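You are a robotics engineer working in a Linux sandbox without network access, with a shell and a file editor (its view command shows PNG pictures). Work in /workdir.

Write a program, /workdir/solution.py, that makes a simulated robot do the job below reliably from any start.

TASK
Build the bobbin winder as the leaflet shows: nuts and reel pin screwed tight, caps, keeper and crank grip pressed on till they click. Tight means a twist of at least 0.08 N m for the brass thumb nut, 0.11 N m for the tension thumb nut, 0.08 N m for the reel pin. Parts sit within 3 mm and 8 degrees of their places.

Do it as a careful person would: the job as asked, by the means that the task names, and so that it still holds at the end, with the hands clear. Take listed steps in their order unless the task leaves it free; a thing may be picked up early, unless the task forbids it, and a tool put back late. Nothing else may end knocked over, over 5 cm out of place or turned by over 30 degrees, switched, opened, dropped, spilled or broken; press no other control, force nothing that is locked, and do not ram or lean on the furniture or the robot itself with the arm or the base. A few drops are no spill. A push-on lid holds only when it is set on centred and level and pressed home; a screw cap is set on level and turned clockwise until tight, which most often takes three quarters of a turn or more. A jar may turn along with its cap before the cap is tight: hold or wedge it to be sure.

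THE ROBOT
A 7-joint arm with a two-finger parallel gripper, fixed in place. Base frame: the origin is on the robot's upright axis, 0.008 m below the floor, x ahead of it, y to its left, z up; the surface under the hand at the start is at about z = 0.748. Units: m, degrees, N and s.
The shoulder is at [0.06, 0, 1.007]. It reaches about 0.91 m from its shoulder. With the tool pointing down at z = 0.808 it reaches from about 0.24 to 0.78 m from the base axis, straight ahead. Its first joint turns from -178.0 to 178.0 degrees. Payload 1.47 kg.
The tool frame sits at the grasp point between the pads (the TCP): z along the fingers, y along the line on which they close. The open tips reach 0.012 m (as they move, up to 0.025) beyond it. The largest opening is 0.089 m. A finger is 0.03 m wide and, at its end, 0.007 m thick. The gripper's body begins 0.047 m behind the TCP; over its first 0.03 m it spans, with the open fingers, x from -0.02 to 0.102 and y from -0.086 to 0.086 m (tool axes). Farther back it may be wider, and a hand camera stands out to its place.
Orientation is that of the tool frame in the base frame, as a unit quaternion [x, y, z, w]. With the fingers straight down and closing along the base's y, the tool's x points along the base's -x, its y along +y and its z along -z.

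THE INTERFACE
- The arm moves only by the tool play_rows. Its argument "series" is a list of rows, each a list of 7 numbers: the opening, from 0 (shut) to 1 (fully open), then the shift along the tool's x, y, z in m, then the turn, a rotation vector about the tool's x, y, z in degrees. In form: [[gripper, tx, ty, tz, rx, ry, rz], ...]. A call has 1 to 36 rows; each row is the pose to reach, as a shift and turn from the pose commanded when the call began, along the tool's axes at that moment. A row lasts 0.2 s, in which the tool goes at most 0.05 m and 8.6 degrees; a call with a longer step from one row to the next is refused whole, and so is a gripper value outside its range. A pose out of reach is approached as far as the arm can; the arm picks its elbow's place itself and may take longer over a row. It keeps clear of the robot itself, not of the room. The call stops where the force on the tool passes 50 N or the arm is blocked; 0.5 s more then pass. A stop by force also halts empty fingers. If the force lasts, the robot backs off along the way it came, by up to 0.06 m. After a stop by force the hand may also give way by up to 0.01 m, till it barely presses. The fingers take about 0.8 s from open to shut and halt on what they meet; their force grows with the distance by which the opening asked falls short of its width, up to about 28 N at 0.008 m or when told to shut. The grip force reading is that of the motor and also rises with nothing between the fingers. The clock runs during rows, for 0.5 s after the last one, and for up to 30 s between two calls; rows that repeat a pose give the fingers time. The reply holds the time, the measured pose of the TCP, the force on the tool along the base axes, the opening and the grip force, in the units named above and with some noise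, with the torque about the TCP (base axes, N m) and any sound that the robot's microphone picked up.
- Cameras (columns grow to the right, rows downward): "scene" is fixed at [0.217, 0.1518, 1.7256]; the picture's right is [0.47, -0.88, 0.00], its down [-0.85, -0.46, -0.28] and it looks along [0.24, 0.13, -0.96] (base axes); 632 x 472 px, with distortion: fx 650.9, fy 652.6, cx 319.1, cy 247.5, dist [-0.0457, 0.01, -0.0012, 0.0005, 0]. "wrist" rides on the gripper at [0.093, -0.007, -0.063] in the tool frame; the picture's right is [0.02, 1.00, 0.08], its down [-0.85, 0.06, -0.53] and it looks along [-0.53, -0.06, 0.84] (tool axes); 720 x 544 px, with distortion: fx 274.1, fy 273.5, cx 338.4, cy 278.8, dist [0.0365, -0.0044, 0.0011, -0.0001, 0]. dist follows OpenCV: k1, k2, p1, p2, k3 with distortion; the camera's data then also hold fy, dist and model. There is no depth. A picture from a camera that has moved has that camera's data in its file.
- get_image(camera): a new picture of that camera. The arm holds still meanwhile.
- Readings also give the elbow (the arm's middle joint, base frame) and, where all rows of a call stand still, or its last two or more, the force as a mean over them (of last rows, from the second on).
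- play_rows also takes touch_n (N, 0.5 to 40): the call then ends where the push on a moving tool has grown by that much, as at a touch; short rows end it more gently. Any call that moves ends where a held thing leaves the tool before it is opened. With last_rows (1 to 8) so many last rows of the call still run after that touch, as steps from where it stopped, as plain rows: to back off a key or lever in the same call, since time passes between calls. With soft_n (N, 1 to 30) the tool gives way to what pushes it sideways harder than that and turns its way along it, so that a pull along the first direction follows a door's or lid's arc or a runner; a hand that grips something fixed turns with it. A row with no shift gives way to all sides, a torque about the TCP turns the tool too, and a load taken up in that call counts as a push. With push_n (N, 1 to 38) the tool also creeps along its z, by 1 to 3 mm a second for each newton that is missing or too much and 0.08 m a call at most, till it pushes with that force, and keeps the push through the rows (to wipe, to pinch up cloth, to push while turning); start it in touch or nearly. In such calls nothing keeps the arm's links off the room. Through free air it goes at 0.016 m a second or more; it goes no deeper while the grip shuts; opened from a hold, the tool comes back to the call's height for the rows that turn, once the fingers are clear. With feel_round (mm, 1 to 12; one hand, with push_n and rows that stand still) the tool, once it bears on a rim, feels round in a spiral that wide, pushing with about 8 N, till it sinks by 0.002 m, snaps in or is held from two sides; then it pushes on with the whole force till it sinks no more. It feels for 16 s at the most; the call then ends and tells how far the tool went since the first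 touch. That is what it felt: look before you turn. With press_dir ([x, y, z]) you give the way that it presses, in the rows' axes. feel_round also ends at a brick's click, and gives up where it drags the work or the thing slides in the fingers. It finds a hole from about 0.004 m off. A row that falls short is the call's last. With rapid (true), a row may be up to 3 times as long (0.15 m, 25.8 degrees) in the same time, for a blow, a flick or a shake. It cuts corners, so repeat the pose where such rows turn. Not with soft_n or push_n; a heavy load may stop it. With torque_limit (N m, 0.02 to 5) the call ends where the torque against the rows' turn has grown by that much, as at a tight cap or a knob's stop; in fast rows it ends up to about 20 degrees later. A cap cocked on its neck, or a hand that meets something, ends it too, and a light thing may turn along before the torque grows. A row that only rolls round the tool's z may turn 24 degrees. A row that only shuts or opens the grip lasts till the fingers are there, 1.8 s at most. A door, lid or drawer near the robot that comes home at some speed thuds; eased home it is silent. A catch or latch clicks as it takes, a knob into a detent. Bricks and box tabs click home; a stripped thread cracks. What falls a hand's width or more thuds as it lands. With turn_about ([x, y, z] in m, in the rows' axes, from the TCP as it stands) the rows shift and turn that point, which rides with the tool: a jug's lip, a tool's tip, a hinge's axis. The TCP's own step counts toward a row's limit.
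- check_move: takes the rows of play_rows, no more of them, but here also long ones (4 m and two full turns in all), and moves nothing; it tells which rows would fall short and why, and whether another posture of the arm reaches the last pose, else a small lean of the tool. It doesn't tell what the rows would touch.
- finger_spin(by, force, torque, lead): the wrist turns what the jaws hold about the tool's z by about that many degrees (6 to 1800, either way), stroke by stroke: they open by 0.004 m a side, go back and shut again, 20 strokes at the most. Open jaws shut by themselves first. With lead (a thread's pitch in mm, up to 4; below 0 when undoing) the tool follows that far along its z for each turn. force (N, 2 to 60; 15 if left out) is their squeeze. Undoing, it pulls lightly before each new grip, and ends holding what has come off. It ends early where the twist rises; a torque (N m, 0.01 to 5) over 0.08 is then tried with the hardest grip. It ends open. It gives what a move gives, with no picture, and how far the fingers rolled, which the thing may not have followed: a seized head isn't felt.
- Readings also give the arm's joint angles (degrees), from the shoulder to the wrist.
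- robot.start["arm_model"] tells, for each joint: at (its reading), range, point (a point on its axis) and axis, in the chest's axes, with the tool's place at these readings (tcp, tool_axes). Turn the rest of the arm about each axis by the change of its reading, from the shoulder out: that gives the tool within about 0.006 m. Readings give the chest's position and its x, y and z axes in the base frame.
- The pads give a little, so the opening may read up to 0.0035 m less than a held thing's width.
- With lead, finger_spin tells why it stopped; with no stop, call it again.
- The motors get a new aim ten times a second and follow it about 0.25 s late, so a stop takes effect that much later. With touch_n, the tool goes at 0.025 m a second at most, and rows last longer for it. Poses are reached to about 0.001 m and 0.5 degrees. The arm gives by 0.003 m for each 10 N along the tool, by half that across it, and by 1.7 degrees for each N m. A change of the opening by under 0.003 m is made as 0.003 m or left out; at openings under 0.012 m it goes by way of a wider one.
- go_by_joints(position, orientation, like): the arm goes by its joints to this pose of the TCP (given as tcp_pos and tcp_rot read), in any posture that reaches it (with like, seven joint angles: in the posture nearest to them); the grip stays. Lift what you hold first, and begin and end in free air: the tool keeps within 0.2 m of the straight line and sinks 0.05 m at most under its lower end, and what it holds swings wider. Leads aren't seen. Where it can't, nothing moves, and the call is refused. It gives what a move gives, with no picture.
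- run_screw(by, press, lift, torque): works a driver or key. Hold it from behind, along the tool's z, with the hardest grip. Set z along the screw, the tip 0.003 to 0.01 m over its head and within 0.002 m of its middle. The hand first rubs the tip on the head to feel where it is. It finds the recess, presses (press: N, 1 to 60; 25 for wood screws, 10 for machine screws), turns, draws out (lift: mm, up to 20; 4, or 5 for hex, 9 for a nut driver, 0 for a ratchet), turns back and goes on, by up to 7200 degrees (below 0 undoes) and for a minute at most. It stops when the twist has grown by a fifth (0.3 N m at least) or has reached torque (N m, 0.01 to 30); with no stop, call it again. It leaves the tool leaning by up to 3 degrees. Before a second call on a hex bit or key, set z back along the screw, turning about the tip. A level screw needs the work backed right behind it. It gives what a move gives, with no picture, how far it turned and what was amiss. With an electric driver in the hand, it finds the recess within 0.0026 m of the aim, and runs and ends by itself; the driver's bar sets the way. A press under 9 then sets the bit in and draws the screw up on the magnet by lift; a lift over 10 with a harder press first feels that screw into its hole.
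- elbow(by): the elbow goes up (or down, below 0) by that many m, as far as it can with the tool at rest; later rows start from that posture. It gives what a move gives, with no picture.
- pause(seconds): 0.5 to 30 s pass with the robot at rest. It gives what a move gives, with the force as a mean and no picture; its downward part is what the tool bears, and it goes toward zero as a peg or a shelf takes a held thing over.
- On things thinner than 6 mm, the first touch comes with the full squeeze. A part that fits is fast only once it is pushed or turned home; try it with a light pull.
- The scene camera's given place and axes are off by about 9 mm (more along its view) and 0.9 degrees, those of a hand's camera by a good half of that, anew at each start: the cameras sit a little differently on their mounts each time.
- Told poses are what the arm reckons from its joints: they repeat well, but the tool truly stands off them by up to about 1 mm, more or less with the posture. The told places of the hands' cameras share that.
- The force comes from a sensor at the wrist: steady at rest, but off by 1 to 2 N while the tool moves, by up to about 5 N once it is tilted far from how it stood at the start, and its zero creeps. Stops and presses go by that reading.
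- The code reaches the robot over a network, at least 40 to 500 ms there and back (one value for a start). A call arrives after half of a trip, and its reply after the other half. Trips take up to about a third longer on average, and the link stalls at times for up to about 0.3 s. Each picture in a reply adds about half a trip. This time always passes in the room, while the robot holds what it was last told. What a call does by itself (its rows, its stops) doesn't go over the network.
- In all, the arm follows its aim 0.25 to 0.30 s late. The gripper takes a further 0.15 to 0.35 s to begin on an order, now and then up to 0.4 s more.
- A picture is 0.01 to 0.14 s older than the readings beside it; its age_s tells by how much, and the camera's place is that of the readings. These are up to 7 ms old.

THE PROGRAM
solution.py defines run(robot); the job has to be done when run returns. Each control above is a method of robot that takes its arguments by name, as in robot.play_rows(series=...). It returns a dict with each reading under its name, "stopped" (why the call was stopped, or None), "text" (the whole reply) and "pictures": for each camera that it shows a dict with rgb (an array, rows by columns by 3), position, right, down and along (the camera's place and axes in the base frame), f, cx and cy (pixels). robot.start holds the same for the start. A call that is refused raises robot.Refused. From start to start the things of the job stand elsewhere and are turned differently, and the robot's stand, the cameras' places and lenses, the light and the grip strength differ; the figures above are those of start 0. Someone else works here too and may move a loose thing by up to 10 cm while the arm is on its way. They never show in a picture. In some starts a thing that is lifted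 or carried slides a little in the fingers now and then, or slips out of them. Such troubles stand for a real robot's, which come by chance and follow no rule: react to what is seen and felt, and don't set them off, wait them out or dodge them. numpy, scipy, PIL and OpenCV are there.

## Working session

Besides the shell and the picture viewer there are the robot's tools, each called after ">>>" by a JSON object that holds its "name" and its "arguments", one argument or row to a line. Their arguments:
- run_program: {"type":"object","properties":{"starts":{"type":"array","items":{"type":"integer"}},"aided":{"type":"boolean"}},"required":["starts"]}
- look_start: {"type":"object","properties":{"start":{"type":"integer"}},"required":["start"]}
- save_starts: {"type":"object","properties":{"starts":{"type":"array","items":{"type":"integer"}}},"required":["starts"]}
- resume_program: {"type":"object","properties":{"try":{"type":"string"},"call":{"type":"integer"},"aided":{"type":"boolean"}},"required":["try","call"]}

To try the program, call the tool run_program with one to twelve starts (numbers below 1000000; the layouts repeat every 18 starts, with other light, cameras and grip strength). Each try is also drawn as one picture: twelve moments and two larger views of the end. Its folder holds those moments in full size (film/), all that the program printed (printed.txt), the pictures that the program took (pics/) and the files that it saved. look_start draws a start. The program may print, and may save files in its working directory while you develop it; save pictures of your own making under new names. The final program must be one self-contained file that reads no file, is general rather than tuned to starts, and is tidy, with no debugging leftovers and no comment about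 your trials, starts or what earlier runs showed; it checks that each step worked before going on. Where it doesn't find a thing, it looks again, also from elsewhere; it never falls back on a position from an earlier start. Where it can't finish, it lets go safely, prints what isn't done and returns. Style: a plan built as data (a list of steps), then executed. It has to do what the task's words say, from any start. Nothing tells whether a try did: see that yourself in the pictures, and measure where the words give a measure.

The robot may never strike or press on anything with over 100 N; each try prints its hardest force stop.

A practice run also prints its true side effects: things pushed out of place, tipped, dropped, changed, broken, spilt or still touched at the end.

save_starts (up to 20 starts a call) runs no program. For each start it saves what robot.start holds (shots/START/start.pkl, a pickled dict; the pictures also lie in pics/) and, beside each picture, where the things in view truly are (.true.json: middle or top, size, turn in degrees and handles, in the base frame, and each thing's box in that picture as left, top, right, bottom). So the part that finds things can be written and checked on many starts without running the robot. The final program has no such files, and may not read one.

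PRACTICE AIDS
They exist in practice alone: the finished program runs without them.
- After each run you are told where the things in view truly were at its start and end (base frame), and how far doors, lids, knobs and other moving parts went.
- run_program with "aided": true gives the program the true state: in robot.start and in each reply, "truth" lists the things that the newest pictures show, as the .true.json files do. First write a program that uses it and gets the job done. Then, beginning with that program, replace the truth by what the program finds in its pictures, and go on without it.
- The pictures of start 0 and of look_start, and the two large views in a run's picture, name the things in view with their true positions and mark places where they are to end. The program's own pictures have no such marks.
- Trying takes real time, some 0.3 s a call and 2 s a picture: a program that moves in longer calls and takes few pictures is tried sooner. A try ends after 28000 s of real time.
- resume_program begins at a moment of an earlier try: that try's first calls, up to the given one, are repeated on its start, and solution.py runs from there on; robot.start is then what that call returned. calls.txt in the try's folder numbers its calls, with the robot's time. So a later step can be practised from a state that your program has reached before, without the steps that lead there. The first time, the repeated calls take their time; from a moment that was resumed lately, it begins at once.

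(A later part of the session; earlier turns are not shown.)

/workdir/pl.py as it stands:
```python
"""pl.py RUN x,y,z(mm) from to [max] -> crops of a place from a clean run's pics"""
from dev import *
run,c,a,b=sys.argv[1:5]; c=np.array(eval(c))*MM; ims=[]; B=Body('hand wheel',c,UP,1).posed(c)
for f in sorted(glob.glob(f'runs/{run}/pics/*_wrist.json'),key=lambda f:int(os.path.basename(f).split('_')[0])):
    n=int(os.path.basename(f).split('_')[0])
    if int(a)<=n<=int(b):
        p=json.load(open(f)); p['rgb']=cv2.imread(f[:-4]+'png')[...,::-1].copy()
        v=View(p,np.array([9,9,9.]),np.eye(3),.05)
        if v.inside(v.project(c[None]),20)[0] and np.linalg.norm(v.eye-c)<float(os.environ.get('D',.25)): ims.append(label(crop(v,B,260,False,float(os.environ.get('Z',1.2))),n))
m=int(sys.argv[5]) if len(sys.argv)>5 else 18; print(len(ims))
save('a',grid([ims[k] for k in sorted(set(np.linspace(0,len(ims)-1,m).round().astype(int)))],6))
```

>>> {"name": "run_program", "arguments": {
  "starts": [3080,3081,3082,3083,3084,3085,3086,3087,3088,3090]
}}

```text
start 3080: the program ran to its end; ended at 1575 s after 773 calls; force stops 0; side effects: none; picture: runs/061_start3080/film.png
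truly, at the start (base frame, m): winder base middle [0.396, -0.285, 0.761], turned -95.0 degrees; spacer collar middle [0.313, -0.179, 0.74], turned 142.0 degrees; spacer collar middle [0.336, -0.145, 0.74], turned 101.0 degrees; spacer collar middle [0.26, -0.004, 0.743], turned -35.0 degrees; hand wheel middle [0.506, -0.029, 0.755], turned 101.0 degrees; idler wheel middle [0.49, -0.22, 0.743], turned -19.0 degrees; spindle pulley middle [0.317, -0.24, 0.751], turned 95.0 degrees; bobbin middle [0.269, -0.3, 0.742], turned 24.0 degrees; tension disc middle [0.288, -0.462, 0.75], turned -112.0 degrees; tension disc middle [0.286, -0.529, 0.75], turned -88.0 degrees; tension spring middle [0.304, -0.367, 0.742], turned 66.0 degrees; felt washer middle [0.399, -0.532, 0.75], turned 69.0 degrees; thread reel middle [0.229, -0.347, 0.759], turned 69.0 degrees; brass thumb nut middle [0.477, -0.38, 0.741], turned -114.0 degrees; crank grip middle [0.237, -0.244, 0.743], turned -87.0 degrees; idler cap middle [0.221, -0.025, 0.742], turned -54.0 degrees
truly, at the end (base frame, m): winder base middle [0.396, -0.286, 0.761], turned -95.0 degrees; hand wheel middle [0.402, -0.217, 0.77], turned -95.0 degrees; idler wheel middle [0.398, -0.267, 0.764], turned -14.0 degrees; spindle pulley middle [0.395, -0.294, 0.773], turned 98.0 degrees; bobbin middle [0.395, -0.294, 0.775], turned 77.0 degrees; tension disc middle [0.375, -0.331, 0.759], turned -98.0 degrees; tension disc middle [0.375, -0.331, 0.762], turned -75.0 degrees; tension spring middle [0.374, -0.333, 0.769], turned 60.0 degrees; felt washer middle [0.404, -0.371, 0.769], turned 84.0 degrees; thread reel middle [0.405, -0.371, 0.794], turned 83.0 degrees; brass thumb nut middle [0.402, -0.217, 0.783], turned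 139.0 degrees; crank grip middle [0.4, -0.24, 0.78], turned 152.0 degrees; idler cap middle [0.398, -0.267, 0.777], turned -81.0 degrees; bobbin keeper middle [0.395, -0.294, 0.787], turned -154.0 degrees; tension thumb nut middle [0.374, -0.331, 0.78], turned -83.0 degrees; reel pin middle [0.404, -0.371, 0.788], turned 109.0 degrees
brass thumb nut: tight at 0.16 N m
tension thumb nut: tight at 0.22 N m
reel pin: tight at 0.16 N m
The bobbin winder is built.

start 3081: the program ran to its end; ended at 1665 s after 699 calls; force stops 0; side effects: none; picture: runs/061_start3081/film.png
truly, at the start (base frame, m): winder base middle [0.552, 0.218, 0.762], turned -42.0 degrees; spacer collar middle [0.45, 0.123, 0.74], turned 72.0 degrees; spacer collar middle [0.626, 0.313, 0.74], turned -136.0 degrees; spacer collar middle [0.328, 0.282, 0.746], turned 148.0 degrees; hand wheel middle [0.406, 0.433, 0.755], turned -83.0 degrees; idler wheel middle [0.286, 0.255, 0.749], turned -73.0 degrees; spindle pulley middle [0.391, 0.19, 0.753], turned -11.0 degrees; bobbin middle [0.452, 0.19, 0.742], turned 3.0 degrees; tension disc middle [0.62, 0.05, 0.751], turned -37.0 degrees; tension disc middle [0.67, 0.001, 0.751], turned 125.0 degrees; tension spring middle [0.713, -0.047, 0.743], turned -49.0 degrees; felt washer middle [0.752, 0.087, 0.752], turned -56.0 degrees; thread reel middle [0.684, 0.241, 0.76], turned 146.0 degrees; brass thumb nut middle [0.574, 0.329, 0.742], turned 72.0 degrees; crank grip middle [0.498, 0.101, 0.744], turned 11.0 degrees; idler cap middle [0.444, 0.345, 0.748], turned 3.0 degrees
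truly, at the end (base frame, m): winder base middle [0.551, 0.217, 0.762], turned -41.0 degrees; spacer collar middle [0.558, 0.212, 0.755], turned 110.0 degrees; hand wheel middle [0.498, 0.265, 0.772], turned -42.0 degrees; idler wheel middle [0.537, 0.23, 0.766], turned -118.0 degrees; spindle pulley middle [0.558, 0.212, 0.775], turned -25.0 degrees; bobbin middle [0.559, 0.212, 0.777], turned 40.0 degrees; tension disc middle [0.576, 0.171, 0.76], turned -21.0 degrees; tension disc middle [0.576, 0.171, 0.763], turned 144.0 degrees; tension spring middle [0.577, 0.17, 0.771], turned 157.0 degrees; thread reel middle [0.629, 0.171, 0.797], turned 130.0 degrees; brass thumb nut middle [0.498, 0.265, 0.786], turned -157.0 degrees; crank grip middle [0.515, 0.249, 0.782], turned -176.0 degrees; idler cap middle [0.537, 0.23, 0.78], turned 21.0 degrees; bobbin keeper middle [0.558, 0.212, 0.79], turned -37.0 degrees; tension thumb nut middle [0.576, 0.171, 0.783], turned 176.0 degrees; reel cap middle [0.628, 0.172, 0.828], turned 152.0 degrees
brass thumb nut: tight at 0.26 N m
crank grip: the crank grip is no longer where it was
tension spring: the arm stopped short (stopped in row 10: the held thing left the tool; the commanded pose is now the measured one)
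tension thumb nut: tight at 0.24 N m
reel pin: tight at 0.18 N m
The bobbin winder is built.

start 3082: the program ran to its end; ended at 1733 s after 797 calls; force stops 2, the hardest at 50 N; side effects: none; picture: runs/061_start3082/film.png
truly, at the start (base frame, m): winder base middle [0.448, 0.26, 0.765], turned 53.0 degrees; spacer collar middle [0.258, 0.378, 0.75], turned -43.0 degrees; spacer collar middle [0.44, 0.613, 0.744], turned 143.0 degrees; spacer collar middle [0.219, 0.359, 0.744], turned 90.0 degrees; hand wheel middle [0.47, 0.669, 0.753], turned 141.0 degrees; idler wheel middle [0.526, 0.403, 0.747], turned -170.0 degrees; spindle pulley middle [0.192, 0.435, 0.756], turned 54.0 degrees; bobbin middle [0.375, 0.435, 0.752], turned 138.0 degrees; tension disc middle [0.565, 0.125, 0.754], turned 126.0 degrees; tension disc middle [0.608, 0.075, 0.754], turned 143.0 degrees; tension spring middle [0.329, 0.325, 0.746], turned -46.0 degrees; felt washer middle [0.693, 0.147, 0.755], turned -56.0 degrees; thread reel middle [0.588, 0.361, 0.763], turned 156.0 degrees; brass thumb nut middle [0.487, 0.448, 0.746], turned 105.0 degrees; crank grip middle [0.239, 0.323, 0.747], turned -132.0 degrees; idler cap middle [0.648, 0.3, 0.746], turned -147.0 degrees
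truly, at the end (base frame, m): winder base middle [0.444, 0.256, 0.765], turned 55.0 degrees; spacer collar middle [0.448, 0.263, 0.758], turned 41.0 degrees; hand wheel middle [0.405, 0.201, 0.774], turned 63.0 degrees; idler wheel middle [0.433, 0.241, 0.768], turned 124.0 degrees; spindle pulley middle [0.468, 0.25, 0.763], turned -110.0 degrees; bobbin middle [0.469, 0.249, 0.764], turned -127.0 degrees; tension disc middle [0.484, 0.284, 0.763], turned 152.0 degrees; tension disc middle [0.484, 0.284, 0.766], turned 178.0 degrees; tension spring middle [0.485, 0.285, 0.773], turned -43.0 degrees; felt washer middle [0.476, 0.337, 0.773], turned -5.0 degrees; thread reel middle [0.478, 0.332, 0.798], turned -142.0 degrees; brass thumb nut middle [0.405, 0.201, 0.787], turned 110.0 degrees; crank grip middle [0.415, 0.22, 0.784], turned -130.0 degrees; idler cap middle [0.433, 0.241, 0.781], turned -63.0 degrees; bobbin keeper middle [0.479, 0.242, 0.764], turned -123.0 degrees; tension thumb nut middle [0.484, 0.284, 0.784], turned 120.0 degrees
brass thumb nut: tight at 0.25 N m
tension thumb nut: tight at 0.22 N m
reel pin: tight at 0.16 N m
thread reel: the thread reel slid off its post
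The bobbin winder is built.

start 3083: the program ran to its end; ended at 1454 s after 687 calls; force stops 0; side effects: none; picture: runs/061_start3083/film.png
truly, at the start (base frame, m): winder base middle [0.473, 0.189, 0.76], turned -51.0 degrees; spacer collar middle [0.314, 0.302, 0.746], turned 46.0 degrees; spacer collar middle [0.379, 0.158, 0.74], turned -134.0 degrees; spacer collar middle [0.261, 0.272, 0.746], turned -64.0 degrees; hand wheel middle [0.318, 0.402, 0.754], turned -71.0 degrees; idler wheel middle [0.494, 0.287, 0.743], turned -139.0 degrees; spindle pulley middle [0.336, 0.27, 0.757], turned 127.0 degrees; bobbin middle [0.58, -0.097, 0.747], turned -149.0 degrees; tension disc middle [0.571, 0.007, 0.75], turned -59.0 degrees; tension disc middle [0.611, -0.043, 0.75], turned -38.0 degrees; tension spring middle [0.744, 0.051, 0.748], turned 72.0 degrees; felt washer middle [0.695, 0.028, 0.75], turned 142.0 degrees; thread reel middle [0.584, 0.187, 0.758], turned 117.0 degrees; brass thumb nut middle [0.411, 0.408, 0.747], turned 108.0 degrees; crank grip middle [0.398, 0.463, 0.749], turned 111.0 degrees; idler cap middle [0.372, 0.103, 0.742], turned 103.0 degrees
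truly, at the end (base frame, m): winder base middle [0.471, 0.187, 0.76], turned -52.0 degrees; hand wheel middle [0.431, 0.239, 0.769], turned -54.0 degrees; idler wheel middle [0.46, 0.201, 0.763], turned 179.0 degrees; spindle pulley middle [0.476, 0.181, 0.772], turned 119.0 degrees; bobbin middle [0.477, 0.181, 0.773], turned -81.0 degrees; tension disc middle [0.486, 0.141, 0.758], turned -22.0 degrees; tension disc middle [0.486, 0.141, 0.761], turned -26.0 degrees; tension spring middle [0.485, 0.141, 0.768], turned 79.0 degrees; thread reel middle [0.533, 0.133, 0.792], turned 134.0 degrees; brass thumb nut middle [0.431, 0.239, 0.781], turned 165.0 degrees; crank grip middle [0.443, 0.221, 0.778], turned 137.0 degrees; idler cap middle [0.46, 0.201, 0.776], turned 108.0 degrees; bobbin keeper middle [0.476, 0.181, 0.785], turned 139.0 degrees; tension thumb nut middle [0.486, 0.141, 0.779], turned 76.0 degrees; reel cap middle [0.533, 0.133, 0.82], turned 78.0 degrees; winder parts board middle [0.635, 0.02, 0.745], turned -50.0 degrees
brass thumb nut: tight at 0.27 N m
tension thumb nut: tight at 0.25 N m
reel pin: tight at 0.17 N m
The bobbin winder is built.

start 3084: the program ran to its end; ended at 1419 s after 659 calls; force stops 0; side effects: none; picture: runs/061_start3084/film.png
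truly, at the start (base frame, m): winder base middle [0.494, 0.296, 0.757], turned -47.0 degrees; spacer collar middle [0.595, 0.087, 0.742], turned 142.0 degrees; spacer collar middle [0.497, 0.441, 0.735], turned 12.0 degrees; spacer collar middle [0.274, 0.252, 0.741], turned 17.0 degrees; hand wheel middle [0.35, 0.487, 0.751], turned 143.0 degrees; idler wheel middle [0.357, 0.275, 0.738], turned -45.0 degrees; spindle pulley middle [0.494, 0.135, 0.748], turned 32.0 degrees; bobbin middle [0.804, 0.242, 0.737], turned 53.0 degrees; tension disc middle [0.571, 0.108, 0.746], turned -35.0 degrees; tension disc middle [0.628, 0.069, 0.746], turned 154.0 degrees; tension spring middle [0.236, 0.338, 0.743], turned -52.0 degrees; felt washer middle [0.694, 0.167, 0.747], turned -26.0 degrees; thread reel middle [0.429, 0.223, 0.755], turned 133.0 degrees; brass thumb nut middle [0.59, 0.325, 0.737], turned -14.0 degrees; crank grip middle [0.404, 0.597, 0.738], turned -139.0 degrees; idler cap middle [0.302, 0.424, 0.743], turned -121.0 degrees
truly, at the end (base frame, m): winder base middle [0.494, 0.295, 0.757], turned -47.0 degrees; hand wheel middle [0.445, 0.348, 0.767], turned -45.0 degrees; idler wheel middle [0.481, 0.31, 0.761], turned -32.0 degrees; spindle pulley middle [0.5, 0.289, 0.77], turned 46.0 degrees; bobbin middle [0.5, 0.289, 0.772], turned 17.0 degrees; tension disc middle [0.515, 0.247, 0.755], turned -11.0 degrees; tension disc middle [0.514, 0.247, 0.758], turned 178.0 degrees; tension spring middle [0.515, 0.247, 0.766], turned -88.0 degrees; thread reel middle [0.566, 0.243, 0.792], turned 126.0 degrees; brass thumb nut middle [0.445, 0.348, 0.781], turned 33.0 degrees; crank grip middle [0.462, 0.331, 0.777], turned 43.0 degrees; idler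 cap middle [0.481, 0.31, 0.775], turned -130.0 degrees; bobbin keeper middle [0.5, 0.289, 0.785], turned 71.0 degrees; tension thumb nut middle [0.514, 0.247, 0.778], turned -152.0 degrees; reel cap middle [0.566, 0.243, 0.823], turned -139.0 degrees; winder parts board middle [0.635, 0.141, 0.74], turned -34.0 degrees
brass thumb nut: tight at 0.25 N m
idler cap: the idler cap is no longer where it was
tension thumb nut: tight at 0.23 N m
reel pin: tight at 0.19 N m
The bobbin winder is built.

start 3085: the program ran to its end; ended at 1629 s after 660 calls; force stops 0; side effects: none; picture: runs/061_start3085/film.png
truly, at the start (base frame, m): winder base middle [0.48, 0.21, 0.773], turned -81.0 degrees; spacer collar middle [0.396, 0.109, 0.751], turned 54.0 degrees; spacer collar middle [0.373, 0.323, 0.751], turned -52.0 degrees; spacer collar middle [0.391, 0.257, 0.751], turned 44.0 degrees; hand wheel middle [0.463, 0.436, 0.767], turned 45.0 degrees; idler wheel middle [0.347, 0.385, 0.76], turned 80.0 degrees; spindle pulley middle [0.273, 0.147, 0.764], turned -79.0 degrees; bobbin middle [0.357, 0.185, 0.753], turned 43.0 degrees; tension disc middle [0.38, 0.033, 0.762], turned 102.0 degrees; tension disc middle [0.381, -0.038, 0.762], turned -71.0 degrees; tension spring middle [0.333, 0.098, 0.753], turned 176.0 degrees; felt washer middle [0.501, -0.035, 0.763], turned 117.0 degrees; thread reel middle [0.672, -0.025, 0.771], turned -70.0 degrees; brass thumb nut middle [0.44, 0.38, 0.759], turned 161.0 degrees; crank grip middle [0.304, 0.233, 0.754], turned 94.0 degrees; idler cap middle [0.307, 0.153, 0.753], turned 100.0 degrees
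truly, at the end (base frame, m): winder base middle [0.48, 0.21, 0.773], turned -81.0 degrees; hand wheel middle [0.469, 0.282, 0.783], turned -80.0 degrees; idler wheel middle [0.477, 0.23, 0.777], turned 19.0 degrees; bobbin middle [0.481, 0.202, 0.788], turned 1.0 degrees; tension disc middle [0.47, 0.158, 0.771], turned 121.0 degrees; tension disc middle [0.469, 0.158, 0.774], turned -39.0 degrees; thread reel middle [0.511, 0.125, 0.809], turned -30.0 degrees; brass thumb nut middle [0.468, 0.282, 0.797], turned -116.0 degrees; crank grip middle [0.473, 0.259, 0.794], turned -13.0 degrees; idler cap middle [0.477, 0.23, 0.791], turned 80.0 degrees; bobbin keeper middle [0.481, 0.201, 0.801], turned 101.0 degrees; tension thumb nut middle [0.469, 0.158, 0.794], turned -133.0 degrees; reel cap middle [0.51, 0.125, 0.84], turned 105.0 degrees; winder parts board middle [0.445, -0.001, 0.756], turned -89.0 degrees; winder leaflet middle [0.676, 0.233, 0.89], turned -87.0 degrees; rear housing middle [0.526, -0.174, 0.759], turned -93.0 degrees
spindle pulley: the spindle pulley is no longer where it was
brass thumb nut: tight at 0.25 N m
tension thumb nut: tight at 0.22 N m
reel pin: tight at 0.24 N m
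The bobbin winder is built.

start 3086: the program ran to its end; ended at 1726 s after 736 calls; force stops 0; side effects: none; picture: runs/061_start3086/film.png
truly, at the start (base frame, m): winder base middle [0.417, -0.174, 0.771], turned 163.0 degrees; spacer collar middle [0.237, -0.091, 0.749], turned -9.0 degrees; spacer collar middle [0.241, -0.13, 0.749], turned 93.0 degrees; spacer collar middle [0.334, 0.045, 0.755], turned 4.0 degrees; hand wheel middle [0.518, 0.05, 0.764], turned 57.0 degrees; idler wheel middle [0.49, -0.278, 0.752], turned 129.0 degrees; spindle pulley middle [0.386, 0.018, 0.767], turned -25.0 degrees; bobbin middle [0.252, -0.462, 0.751], turned 150.0 degrees; tension disc middle [0.359, -0.381, 0.76], turned 89.0 degrees; tension disc middle [0.363, -0.45, 0.76], turned 77.0 degrees; tension spring middle [0.252, -0.32, 0.751], turned 66.0 degrees; felt washer middle [0.482, -0.443, 0.76], turned -104.0 degrees; thread reel middle [0.294, -0.29, 0.769], turned 2.0 degrees; brass thumb nut middle [0.257, -0.181, 0.75], turned 10.0 degrees; crank grip middle [0.362, -0.026, 0.758], turned -58.0 degrees; idler cap middle [0.455, 0.047, 0.757], turned 85.0 degrees
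truly, at the end (base frame, m): winder base middle [0.416, -0.173, 0.771], turned 163.0 degrees; spacer collar middle [0.408, -0.171, 0.763], turned -38.0 degrees; hand wheel middle [0.485, -0.194, 0.781], turned 165.0 degrees; idler wheel middle [0.435, -0.179, 0.774], turned 42.0 degrees; spindle pulley middle [0.408, -0.171, 0.783], turned -81.0 degrees; bobbin middle [0.408, -0.171, 0.785], turned 132.0 degrees; tension disc middle [0.374, -0.141, 0.769], turned 101.0 degrees; tension disc middle [0.375, -0.142, 0.772], turned 113.0 degrees; tension spring middle [0.374, -0.141, 0.779], turned 157.0 degrees; thread reel middle [0.327, -0.163, 0.806], turned 15.0 degrees; brass thumb nut middle [0.485, -0.194, 0.794], turned -34.0 degrees; crank grip middle [0.462, -0.188, 0.791], turned 71.0 degrees; idler cap middle [0.435, -0.179, 0.788], turned 151.0 degrees; bobbin keeper middle [0.408, -0.171, 0.798], turned -92.0 degrees; tension thumb nut middle [0.374, -0.141, 0.791], turned -54.0 degrees; reel cap middle [0.327, -0.163, 0.836], turned -56.0 degrees
spindle pulley: the spindle pulley is no longer where it was
brass thumb nut: tight at 0.22 N m
tension thumb nut: tight at 0.24 N m
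reel pin: tight at 0.19 N m
The bobbin winder is built.

start 3087: the program ran to its end; ended at 1917 s after 795 calls; force stops 0; side effects: none; picture: runs/061_start3087/film.png
truly, at the start (base frame, m): winder base middle [0.45, 0.29, 0.769], turned -49.0 degrees; spacer collar middle [0.42, 0.092, 0.748], turned 120.0 degrees; spacer collar middle [0.302, 0.239, 0.748], turned -93.0 degrees; spacer collar middle [0.509, 0.355, 0.748], turned 154.0 degrees; hand wheel middle [0.322, 0.472, 0.762], turned -100.0 degrees; idler wheel middle [0.261, 0.396, 0.757], turned 99.0 degrees; spindle pulley middle [0.224, 0.469, 0.76], turned 63.0 degrees; bobbin middle [0.749, 0.196, 0.75], turned 68.0 degrees; tension disc middle [0.523, 0.066, 0.758], turned 129.0 degrees; tension disc middle [0.572, 0.027, 0.758], turned -22.0 degrees; tension spring middle [0.319, 0.203, 0.75], turned 142.0 degrees; felt washer middle [0.641, 0.112, 0.759], turned 152.0 degrees; thread reel middle [0.607, 0.152, 0.772], turned 120.0 degrees; brass thumb nut middle [0.13, 0.315, 0.755], turned -175.0 degrees; crank grip middle [0.221, 0.379, 0.757], turned -71.0 degrees; idler cap middle [0.227, 0.415, 0.756], turned 175.0 degrees
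truly, at the end (base frame, m): winder base middle [0.449, 0.289, 0.769], turned -49.0 degrees; hand wheel middle [0.406, 0.339, 0.777], turned -51.0 degrees; idler wheel middle [0.437, 0.303, 0.772], turned 40.0 degrees; spindle pulley middle [0.455, 0.283, 0.78], turned 54.0 degrees; bobbin middle [0.455, 0.284, 0.782], turned 149.0 degrees; tension disc middle [0.466, 0.244, 0.767], turned 160.0 degrees; tension disc middle [0.466, 0.245, 0.769], turned 8.0 degrees; tension spring middle [0.466, 0.245, 0.776], turned 133.0 degrees; thread reel middle [0.513, 0.238, 0.801], turned 142.0 degrees; brass thumb nut middle [0.406, 0.339, 0.79], turned -150.0 degrees; crank grip middle [0.42, 0.322, 0.787], turned 170.0 degrees; idler cap middle [0.437, 0.303, 0.784], turned 157.0 degrees; bobbin keeper middle [0.455, 0.283, 0.794], turned 170.0 degrees; tension thumb nut middle [0.466, 0.244, 0.787], turned 44.0 degrees; reel cap middle [0.514, 0.238, 0.829], turned -118.0 degrees; winder leaflet middle [0.575, 0.432, 0.887], turned -42.0 degrees
brass thumb nut: tight at 0.20 N m
tension thumb nut: tight at 0.26 N m
reel pin: tight at 0.18 N m
The bobbin winder is built.

start 3088: the program ran to its end; ended at 1452 s after 701 calls; force stops 0; side effects: none; picture: runs/061_start3088/film.png
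truly, at the start (base frame, m): winder base middle [0.419, -0.142, 0.773], turned -97.0 degrees; spacer collar middle [0.505, -0.051, 0.753], turned 71.0 degrees; spacer collar middle [0.257, 0.126, 0.753], turned -9.0 degrees; spacer collar middle [0.239, -0.229, 0.753], turned 136.0 degrees; hand wheel middle [0.459, 0.118, 0.767], turned -14.0 degrees; idler wheel middle [0.252, -0.086, 0.756], turned 145.0 degrees; spindle pulley middle [0.258, 0.161, 0.764], turned -158.0 degrees; bobbin middle [0.302, -0.294, 0.76], turned -73.0 degrees; tension disc middle [0.356, -0.308, 0.763], turned 88.0 degrees; tension disc middle [0.358, -0.371, 0.763], turned -87.0 degrees; tension spring middle [0.335, -0.216, 0.755], turned 124.0 degrees; felt washer middle [0.467, -0.368, 0.763], turned -77.0 degrees; thread reel middle [0.33, -0.172, 0.771], turned -70.0 degrees; brass thumb nut middle [0.362, -0.09, 0.754], turned 121.0 degrees; crank grip middle [0.463, -0.005, 0.756], turned -14.0 degrees; idler cap middle [0.251, -0.002, 0.755], turned -179.0 degrees
truly, at the end (base frame, m): winder base middle [0.418, -0.143, 0.773], turned -97.0 degrees; spacer collar middle [0.418, -0.151, 0.766], turned 71.0 degrees; hand wheel middle [0.427, -0.078, 0.782], turned -94.0 degrees; idler wheel middle [0.421, -0.125, 0.776], turned -152.0 degrees; spindle pulley middle [0.417, -0.151, 0.785], turned 144.0 degrees; bobbin middle [0.418, -0.151, 0.787], turned -14.0 degrees; tension disc middle [0.396, -0.186, 0.771], turned 110.0 degrees; tension disc middle [0.396, -0.186, 0.774], turned -63.0 degrees; tension spring middle [0.396, -0.187, 0.781], turned 149.0 degrees; thread reel middle [0.423, -0.226, 0.805], turned -67.0 degrees; brass thumb nut middle [0.427, -0.077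, 0.794], turned -179.0 degrees; crank grip middle [0.425, -0.099, 0.792], turned 92.0 degrees; idler cap middle [0.421, -0.125, 0.789], turned -156.0 degrees; bobbin keeper middle [0.417, -0.151, 0.798], turned 147.0 degrees; tension thumb nut middle [0.396, -0.186, 0.792], turned 12.0 degrees; reel pin middle [0.423, -0.225, 0.8], turned -164.0 degrees
brass thumb nut: tight at 0.22 N m
tension spring: the tension spring is no longer where it was
tension thumb nut: tight at 0.27 N m
reel pin: tight at 0.18 N m
The bobbin winder is built.

start 3090: the program ran to its end; ended at 1555 s after 744 calls; force stops 0; side effects: none; picture: runs/061_start3090/film.png
truly, at the start (base frame, m): winder base middle [0.449, 0.315, 0.77], turned -44.0 degrees; spacer collar middle [0.328, 0.327, 0.749], turned -120.0 degrees; spacer collar middle [0.311, 0.387, 0.749], turned 159.0 degrees; spacer collar middle [0.26, 0.449, 0.755], turned -155.0 degrees; hand wheel middle [0.433, 0.464, 0.758], turned -46.0 degrees; idler wheel middle [0.244, 0.301, 0.752], turned 57.0 degrees; spindle pulley middle [0.358, 0.24, 0.761], turned 145.0 degrees; bobbin middle [0.473, 0.193, 0.751], turned 149.0 degrees; tension disc middle [0.495, 0.116, 0.759], turned -47.0 degrees; tension disc middle [0.545, 0.075, 0.759], turned -49.0 degrees; tension spring middle [0.568, 0.136, 0.757], turned -24.0 degrees; felt washer middle [0.615, 0.159, 0.76], turned -49.0 degrees; thread reel middle [0.372, 0.166, 0.768], turned -79.0 degrees; brass thumb nut middle [0.174, 0.433, 0.757], turned 110.0 degrees; crank grip middle [0.526, 0.352, 0.752], turned -4.0 degrees; idler cap middle [0.413, 0.242, 0.751], turned 107.0 degrees
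truly, at the end (base frame, m): winder base middle [0.447, 0.312, 0.77], turned -43.0 degrees; hand wheel middle [0.399, 0.357, 0.778], turned -42.0 degrees; idler wheel middle [0.433, 0.325, 0.773], turned 64.0 degrees; spindle pulley middle [0.453, 0.307, 0.781], turned 151.0 degrees; bobbin middle [0.453, 0.307, 0.783], turned -115.0 degrees; tension disc middle [0.468, 0.269, 0.768], turned -29.0 degrees; tension disc middle [0.468, 0.269, 0.77], turned -24.0 degrees; tension spring middle [0.469, 0.268, 0.777], turned -10.0 degrees; thread reel middle [0.516, 0.268, 0.802], turned -83.0 degrees; brass thumb nut middle [0.398, 0.357, 0.791], turned 52.0 degrees; crank grip middle [0.415, 0.342, 0.788], turned 134.0 degrees; idler cap middle [0.433, 0.324, 0.785], turned 132.0 degrees; bobbin keeper middle [0.453, 0.307, 0.795], turned -63.0 degrees; tension thumb nut middle [0.468, 0.269, 0.788], turned 62.0 degrees; reel cap middle [0.516, 0.268, 0.83], turned -145.0 degrees; winder parts board middle [0.558, 0.14, 0.754], turned -40.0 degrees
hand wheel: the hand wheel slid off its post
brass thumb nut: tight at 0.24 N m
tension thumb nut: tight at 0.22 N m
reel pin: tight at 0.18 N m
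The bobbin winder is built.
```

```bash
cd /workdir; grep -n -i "stop" runs/061_start3082/calls.txt | grep -v "as was asked" | head -8 | cut -c1-160; tail -3 runs/061_start3082/calls.txt; Z=1.1 D=.3 python3 pl.py 061_start3082 460,265,775 100 900 36
```

```text
795 1730.2 s play_rows
796 1730.3 s get_image
797 1732.6 s play_rows
60
```

View /workdir/v/a.png

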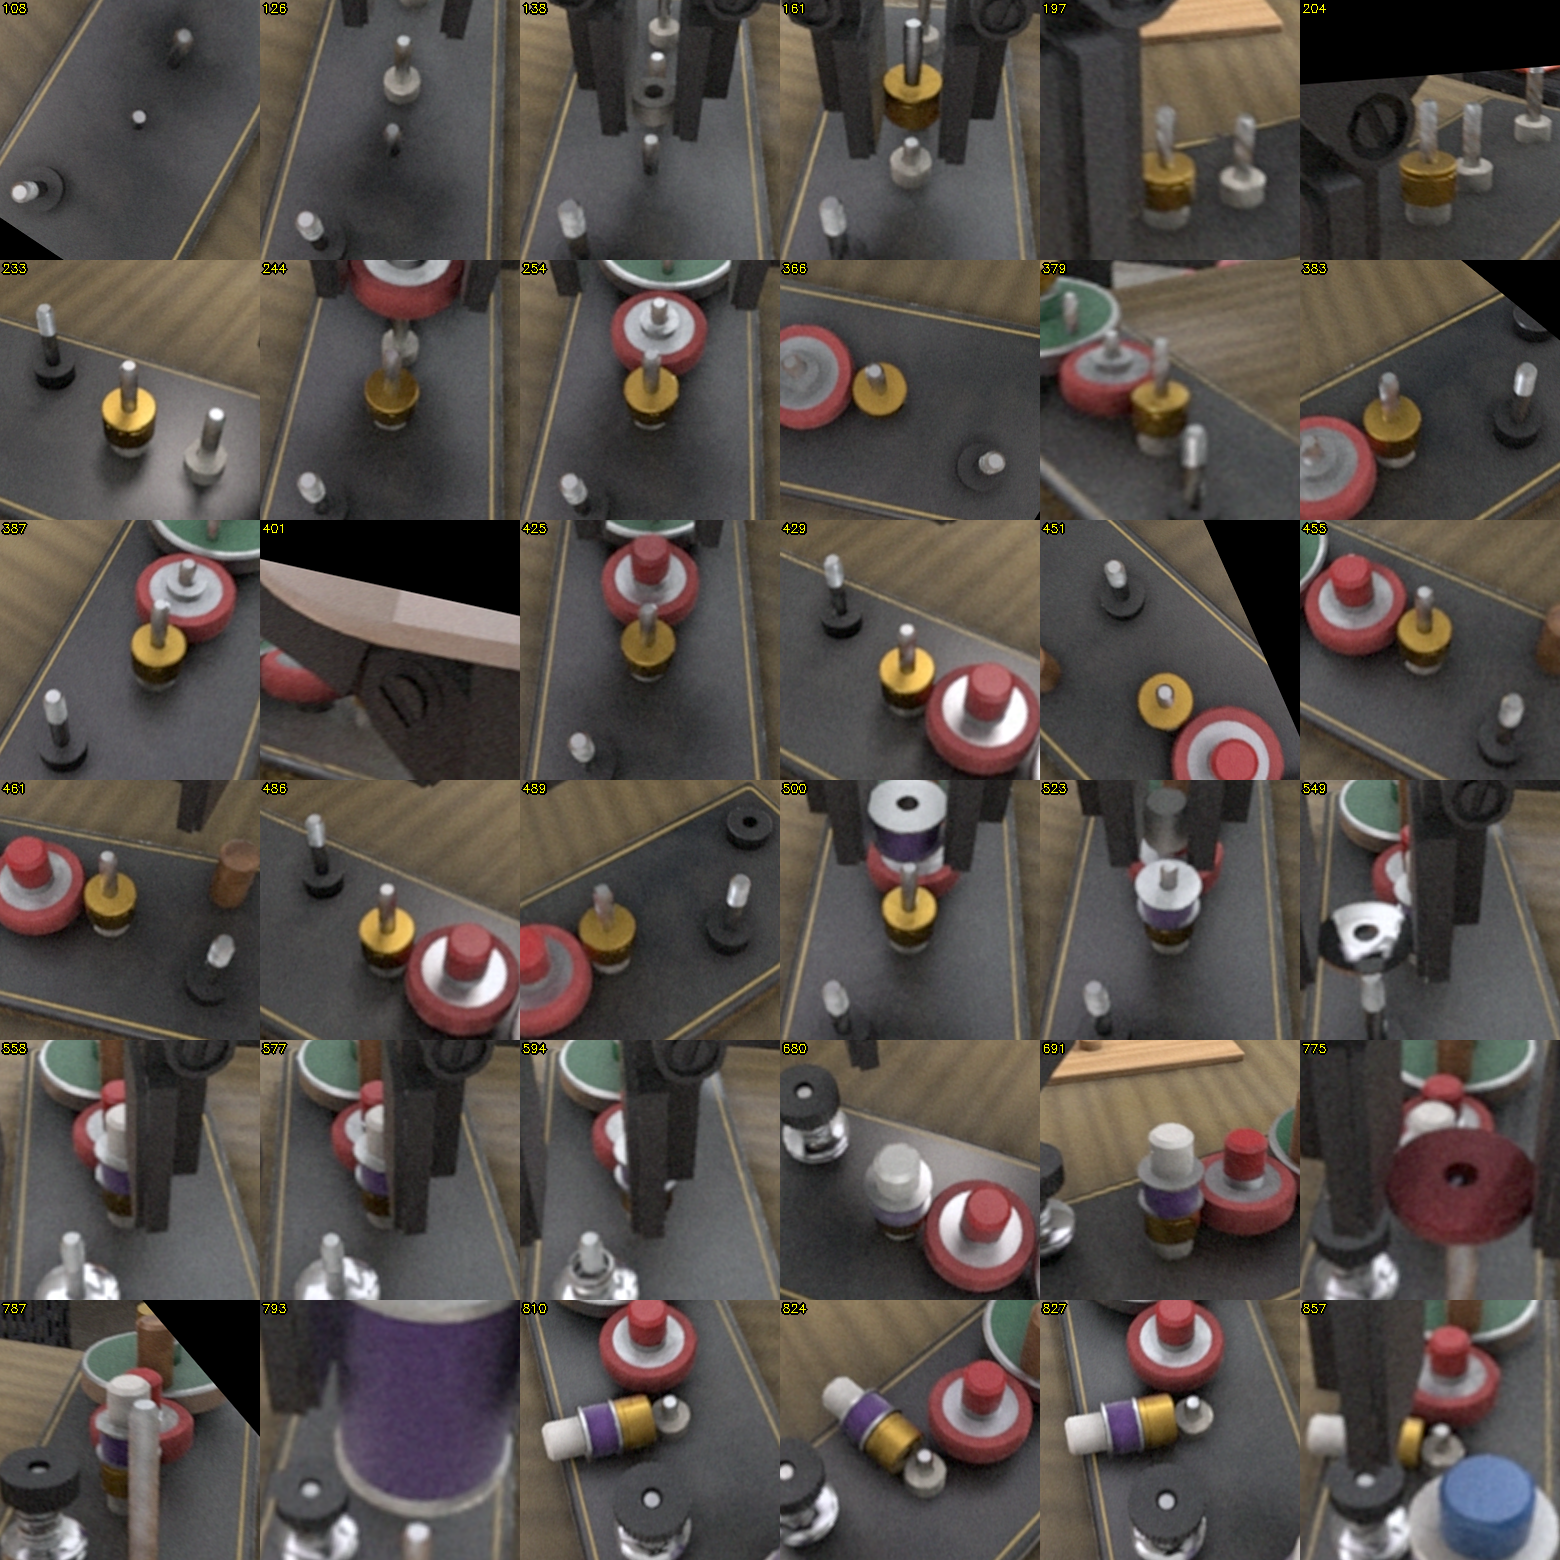

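```bash
cd /workdir && ls runs/061_start3082/pics | grep png | tail -16 | tr '\n' ' '; echo; tail -72 runs/061_start3082/calls.txt | head -48 | awk '{printf "%s %s %s; ",$1,$2,substr($4,1,4)}'; python3 -c "
import cv2,numpy as np,glob,os
fs=sorted(glob.glob('runs/061_start3082/pics/*png'),key=lambda f:int(os.path.basename(f).split('_')[0]))
fs=[f for f in fs if 787<=int(os.path.basename(f).split('_')[0])<=830][:8]
ims=[cv2.putText(cv2.imread(f)[90:470,150:530].copy(),os.path.basename(f)[:3],(5,20),0,.6,(0,255,255),2) for f in fs]
cv2.imwrite('v/a.png',np.vstack([np.hstack(ims[:4]),np.hstack(ims[4:8])]))"
```

```text
685_wrist.png 691_wrist.png 765_wrist.png 769_wrist.png 775_wrist.png 784_wrist.png 787_wrist.png 793_wrist.png 808_wrist.png 810_wrist.png 821_wrist.png 824_wrist.png 827_wrist.png 831_wrist.png 838_wrist.png 857_wrist.png 
726 1584.9 play; 727 1588.0 play; 728 1588.1 get_; 729 1591.1 play; 730 1592.7 play; 731 1594.4 play; 732 1595.6 play; 733 1599.2 play; 734 1599.3 get_; 735 1602.5 play; 736 1604.5 play; 737 1608.9 play; 738 1609.8 play; 739 1610.6 play; 740 1612.3 play; 741 1620.7 play; 742 1621.6 play; 743 1622.7 play; 744 1624.1 play; 745 1625.6 play; 746 1627.8 play; 747 1631.4 play; 748 1631.5 get_; 749 1637.2 play; 750 1637.3 get_; 751 1638.5 play; 752 1640.3 play; 753 1644.3 play; 754 1652.1 play; 755 1653.8 play; 756 1655.2 play; 757 1656.5 play; 758 1657.3 play; 759 1658.8 play; 760 1660.2 play; 761 1660.3 get_; 762 1662.3 play; 763 1666.1 play; 764 1666.2 get_; 765 1671.7 play; 766 1672.9 play; 767 1673.1 get_; 768 1674.5 play; 769 1676.4 play; 770 1680.4 play; 771 1680.5 get_; 772 1682.5 play; 773 1684.3 play; Traceback (most recent call last):
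  File "<string>", line 6, in <module>
    cv2.imwrite('v/a.png',np.vstack([np.hstack(ims[:4]),np.hstack(ims[4:8])]))
                          ~~~~~~~~~^^^^^^^^^^^^^^^^^^^^^^^^^^^^^^^^^^^^^^^^^^
    return _nx.concatenate(arrs, 0, dtype=dtype, casting=casting)
           ~~~~~~~~~~~~~~~^^^^^^^^^^^^^^^^^^^^^^^^^^^^^^^^^^^^^^^
ValueError: all the input array dimensions except for the concatenation axis must match exactly, but along dimension 1, the array at index 0 has size 1520 and the array at index 1 has size 1140
```

View /workdir/v/a.png

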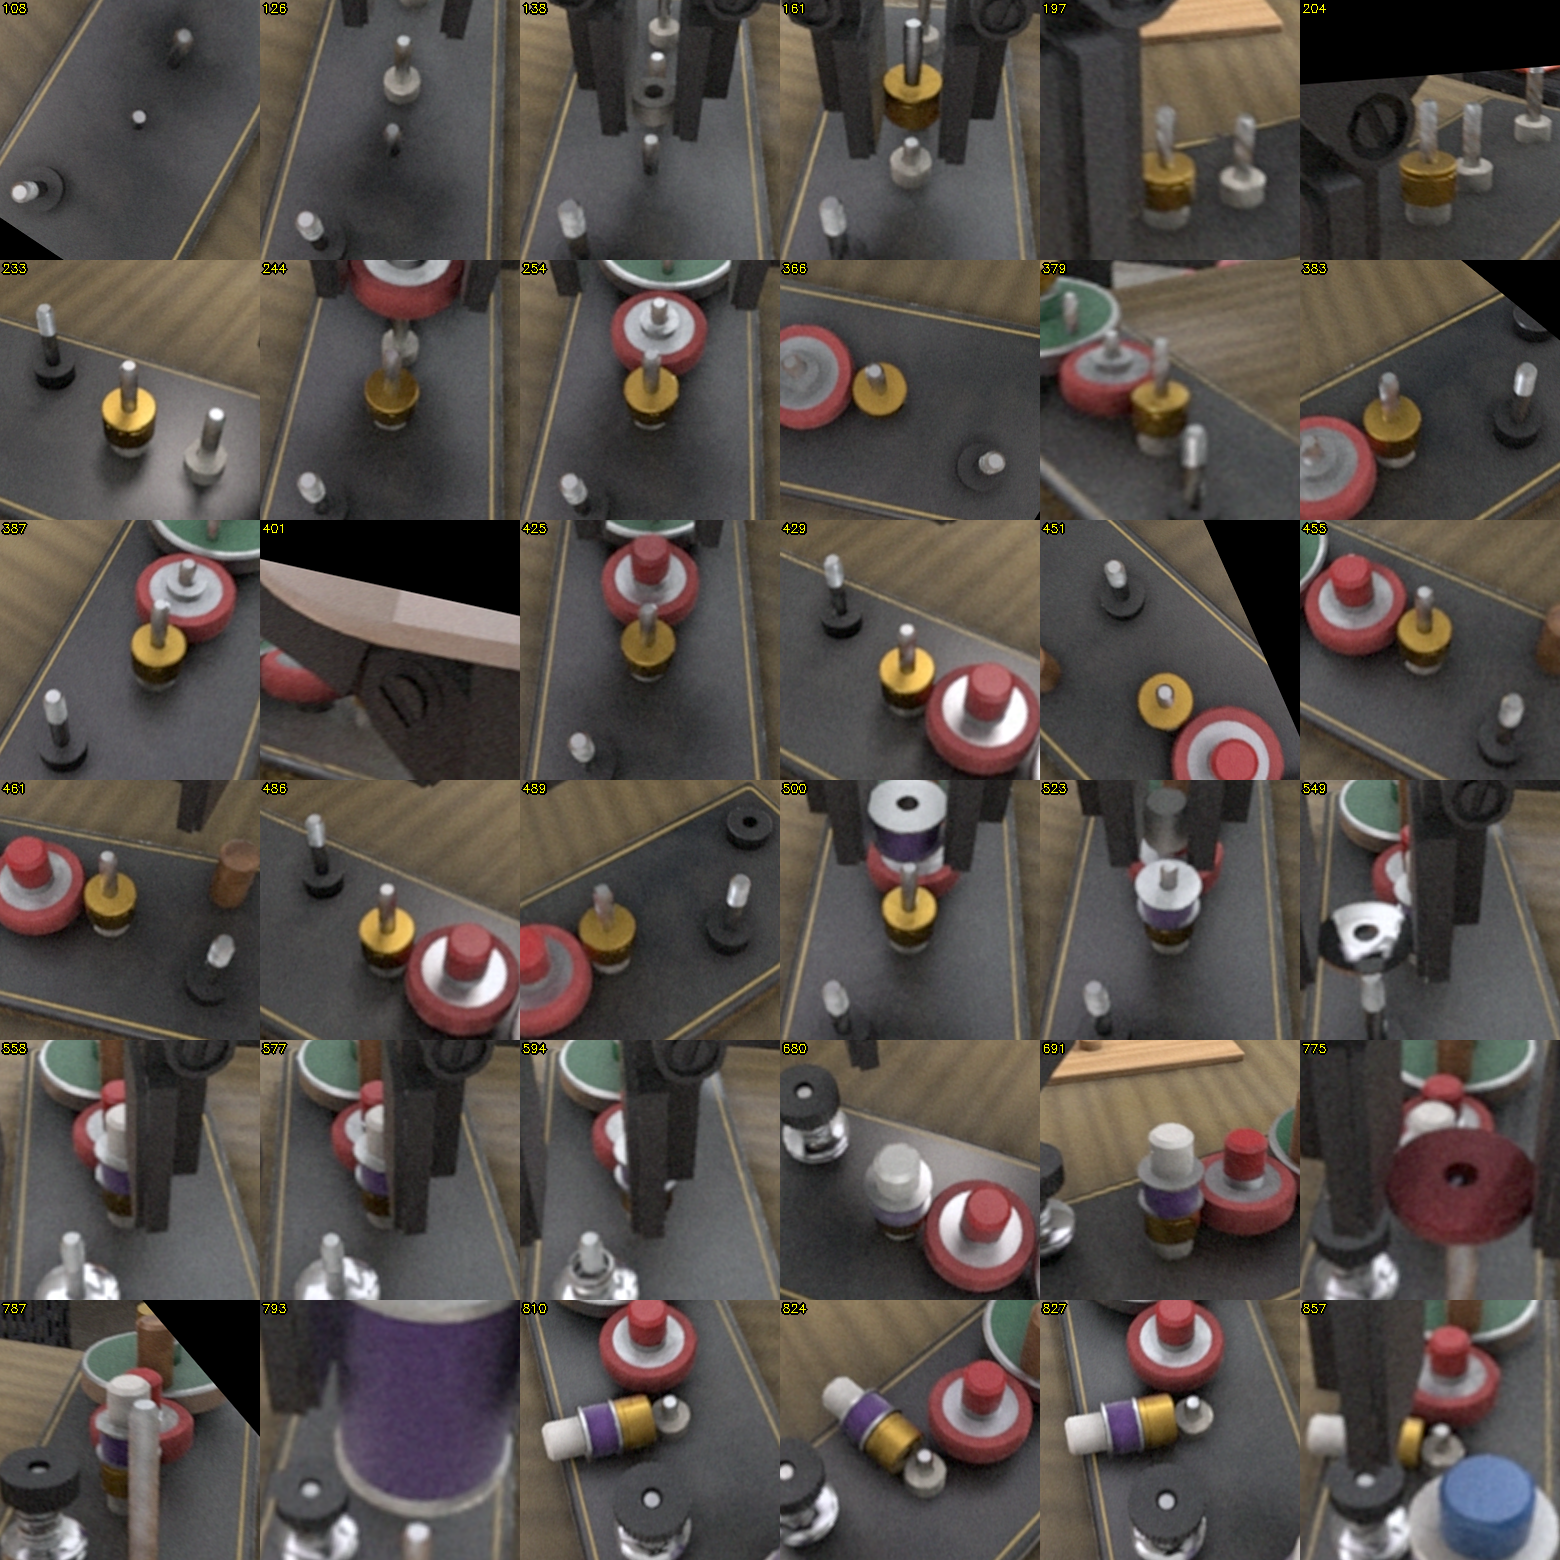

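```bash
cd /workdir; cat > x_peek.py <<'EOF'
import pickle
def run(robot):
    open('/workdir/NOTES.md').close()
    s=robot.start
    print(' | '.join(l for l in s['text'].splitlines() if l.split(':')[0] not in ('joint angles','elbow','chest position','chest axes') and 'truth' not in l[:6])[:700])
EOF
cp x_peek.py solution.py
```

```text
(no output)
```

>>> {"name": "resume_program", "arguments": {
  "try": "061_start3082",
  "call": 737
}}

```text
start 3082: the program ran to its end; ended at 1609 s after 0 calls; force stops 1, the hardest at 50 N; side effects: bw reel is still touched; bw felt does not stay where it was left; picture: runs/062_start3082/film.png
truly, at the start (base frame, m): winder base middle [0.448, 0.26, 0.765], turned 53.0 degrees; spacer collar middle [0.258, 0.378, 0.75], turned -43.0 degrees; spacer collar middle [0.44, 0.613, 0.744], turned 143.0 degrees; spacer collar middle [0.219, 0.359, 0.744], turned 90.0 degrees; hand wheel middle [0.47, 0.669, 0.753], turned 141.0 degrees; idler wheel middle [0.526, 0.403, 0.747], turned -170.0 degrees; spindle pulley middle [0.192, 0.435, 0.756], turned 54.0 degrees; bobbin middle [0.375, 0.435, 0.752], turned 138.0 degrees; tension disc middle [0.565, 0.125, 0.754], turned 126.0 degrees; tension disc middle [0.608, 0.075, 0.754], turned 143.0 degrees; tension spring middle [0.329, 0.325, 0.746], turned -46.0 degrees; felt washer middle [0.693, 0.147, 0.755], turned -56.0 degrees; thread reel middle [0.588, 0.361, 0.763], turned 156.0 degrees; brass thumb nut middle [0.487, 0.448, 0.746], turned 105.0 degrees; crank grip middle [0.239, 0.323, 0.747], turned -132.0 degrees; idler cap middle [0.648, 0.3, 0.746], turned -147.0 degrees
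truly, at the end (base frame, m): winder base middle [0.448, 0.258, 0.765], turned 54.0 degrees; hand wheel middle [0.408, 0.203, 0.774], turned 62.0 degrees; idler wheel middle [0.437, 0.243, 0.768], turned 123.0 degrees; tension disc middle [0.489, 0.285, 0.763], turned 151.0 degrees; tension disc middle [0.489, 0.285, 0.766], turned 177.0 degrees; felt washer middle [0.48, 0.343, 0.778], turned -8.0 degrees; thread reel middle [0.484, 0.333, 0.805], turned 42.0 degrees; brass thumb nut middle [0.408, 0.204, 0.787], turned 109.0 degrees; crank grip middle [0.419, 0.223, 0.784], turned -131.0 degrees; idler cap middle [0.437, 0.243, 0.781], turned -64.0 degrees; reel pin middle [0.484, 0.334, 0.792], turned -150.0 degrees; reel cap middle [0.64, 0.102, 0.752], turned -58.0 degrees; winder leaflet middle [0.653, 0.46, 0.874], turned -48.0 degrees; winder parts board middle [0.342, 0.464, 0.743], turned -48.0 degrees; winder parts board middle [0.632, 0.138, 0.749], turned -50.0 degrees; rear housing middle [0.781, 0.083, 0.753], turned -48.0 degrees
time_s: 1608.9 | tcp_pos: [0.4849, 0.3347, 0.8252] | tcp_rot: [0.895, 0.445, 0.002, 0.001] | ft_force: [1.4, 5.1, -0.6] | mean force: [-0.34, 0.89, 0.58] | wrist_torque: [-0.13, -0.15, 0.02] | gripper_width: 0.03 | grip_force: 27.5 | joints allow a turn about the tool's z of: [230.0, -200.0] | stops so far: 1, the hardest at 50 N | stopped in row 3: the force on the tool passed its limit at 50 N (the readings are from after the stop); the commanded pose is now the measured one
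```

```bash
cd /workdir && cp sol_060.py solution.py; cp -r src src_060; grep -n "def past" -A12 src/c_view.py; grep -n "def lattice" -A4 src/*.py; grep -n "^NUDGES" src/*.py; grep -n "def assembly" -A14 src/j_bench.py; grep -n "def views_round" -A22 src/j_bench.py; grep -n "def agreement" -A26 src/d_shape.py
```

```text
90:    def past(self, bodies):
91-        """This view, with what these bodies hide left out."""
92-        view = copy.copy(self)
93-        view.screens = self.screens + bodies
94-        return view
95-
96-    def fineness(self, points):
97-        """Pixels to the mm at these points, or 0 where they are hidden."""
98-        offset = points - self.eye
99-        distance = np.linalg.norm(offset, axis=-1)
100-        return self.sees(points, 20) * self.focal[0] * MM / distance * np.sqrt(np.abs(offset[..., 2]) / distance)
101-
102-    def across(self, points, tangents):
src/g_find.py:264:def lattice(*stations):
src/g_find.py-265-    """All the points with these coordinates, given in mm."""
src/g_find.py-266-    return np.array(list(itertools.product(*stations)), float) * MM
src/g_find.py-267-
src/g_find.py-268-
src/j_bench.py:10:NUDGES = lattice(np.arange(-2, 2.1), np.arange(-2, 2.1), [0])
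36:    def assembly(self, base=None):
37-        """The posts, and the parts built onto them so far."""
38-        base = base or self.base
39-        return [Body(name, base.place(local), UP, base.scale) for name, local in [*POSTS.items(), *self.built]]
40-
41-    def ground(self, points, margin=MM):
42-        """The height of the table, a board or the plate under these points."""
43-        rise = PLATE[2] * (self.base.beyond(points) < margin)
44-        for board in self.boards:
45-            rise = np.maximum(rise, BOARD * (board.beyond(points) < margin))
46-        return self.base.table + rise * MM * self.base.scale
47-
48-    def space(self, ignored=None, added=()):
49-        """The room that the known things leave to the hand."""
50-        points = [self.base.place(lattice(np.linspace(-110, 110, 38), np.linspace(-42, 42, 15), [-4]) / MM)]
125:    def views_round(self, target, distance, headings):
126-        return [view for heading in headings for view in self.view_of(target, distance, heading, 33)]
127-
128-    def survey(self):
129-        """Pictures of the whole table, from above the tallest of the parts."""
130-        return [view for deep, along in SURVEY for view in self.view_of(self.stands[0].place(deep, along), 0.18)]
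131-
132-    def follow_base(self, views):
133-        """Takes up small shifts of the base; tells whether it is still about where it was."""
134-        screened = [view.past(self.assembly()) for view in views]
135-        base, _, agreeing = fit_base(screened, self.base, 3, (6, 3, 2))
136-        if sum(trace_gold_line(view, base, 2)[0][SHORT_SIDES].sum() for view in screened) < 12:
137-            base = self.slid_lengthwise(views, base)
138-        if agreeing.max(initial=0) < 30 or apart(base.top, self.base.top) > 0.006:
139-            return False
140-        self.base = base
141-        return True
142-
143-    def slid_lengthwise(self, views, base):
144-        """The base, slid along itself till what stands on it fits the pictures; for when they don't show its ends."""
145-        shifts, bodies = np.outer(np.arange(-8, 8.1, 0.25) * MM, level(base.yaw)), self.assembly(base)
146-        scores = -np.linalg.norm(shifts, axis=1)
147-        for view, body in itertools.product(views, bodies):
```

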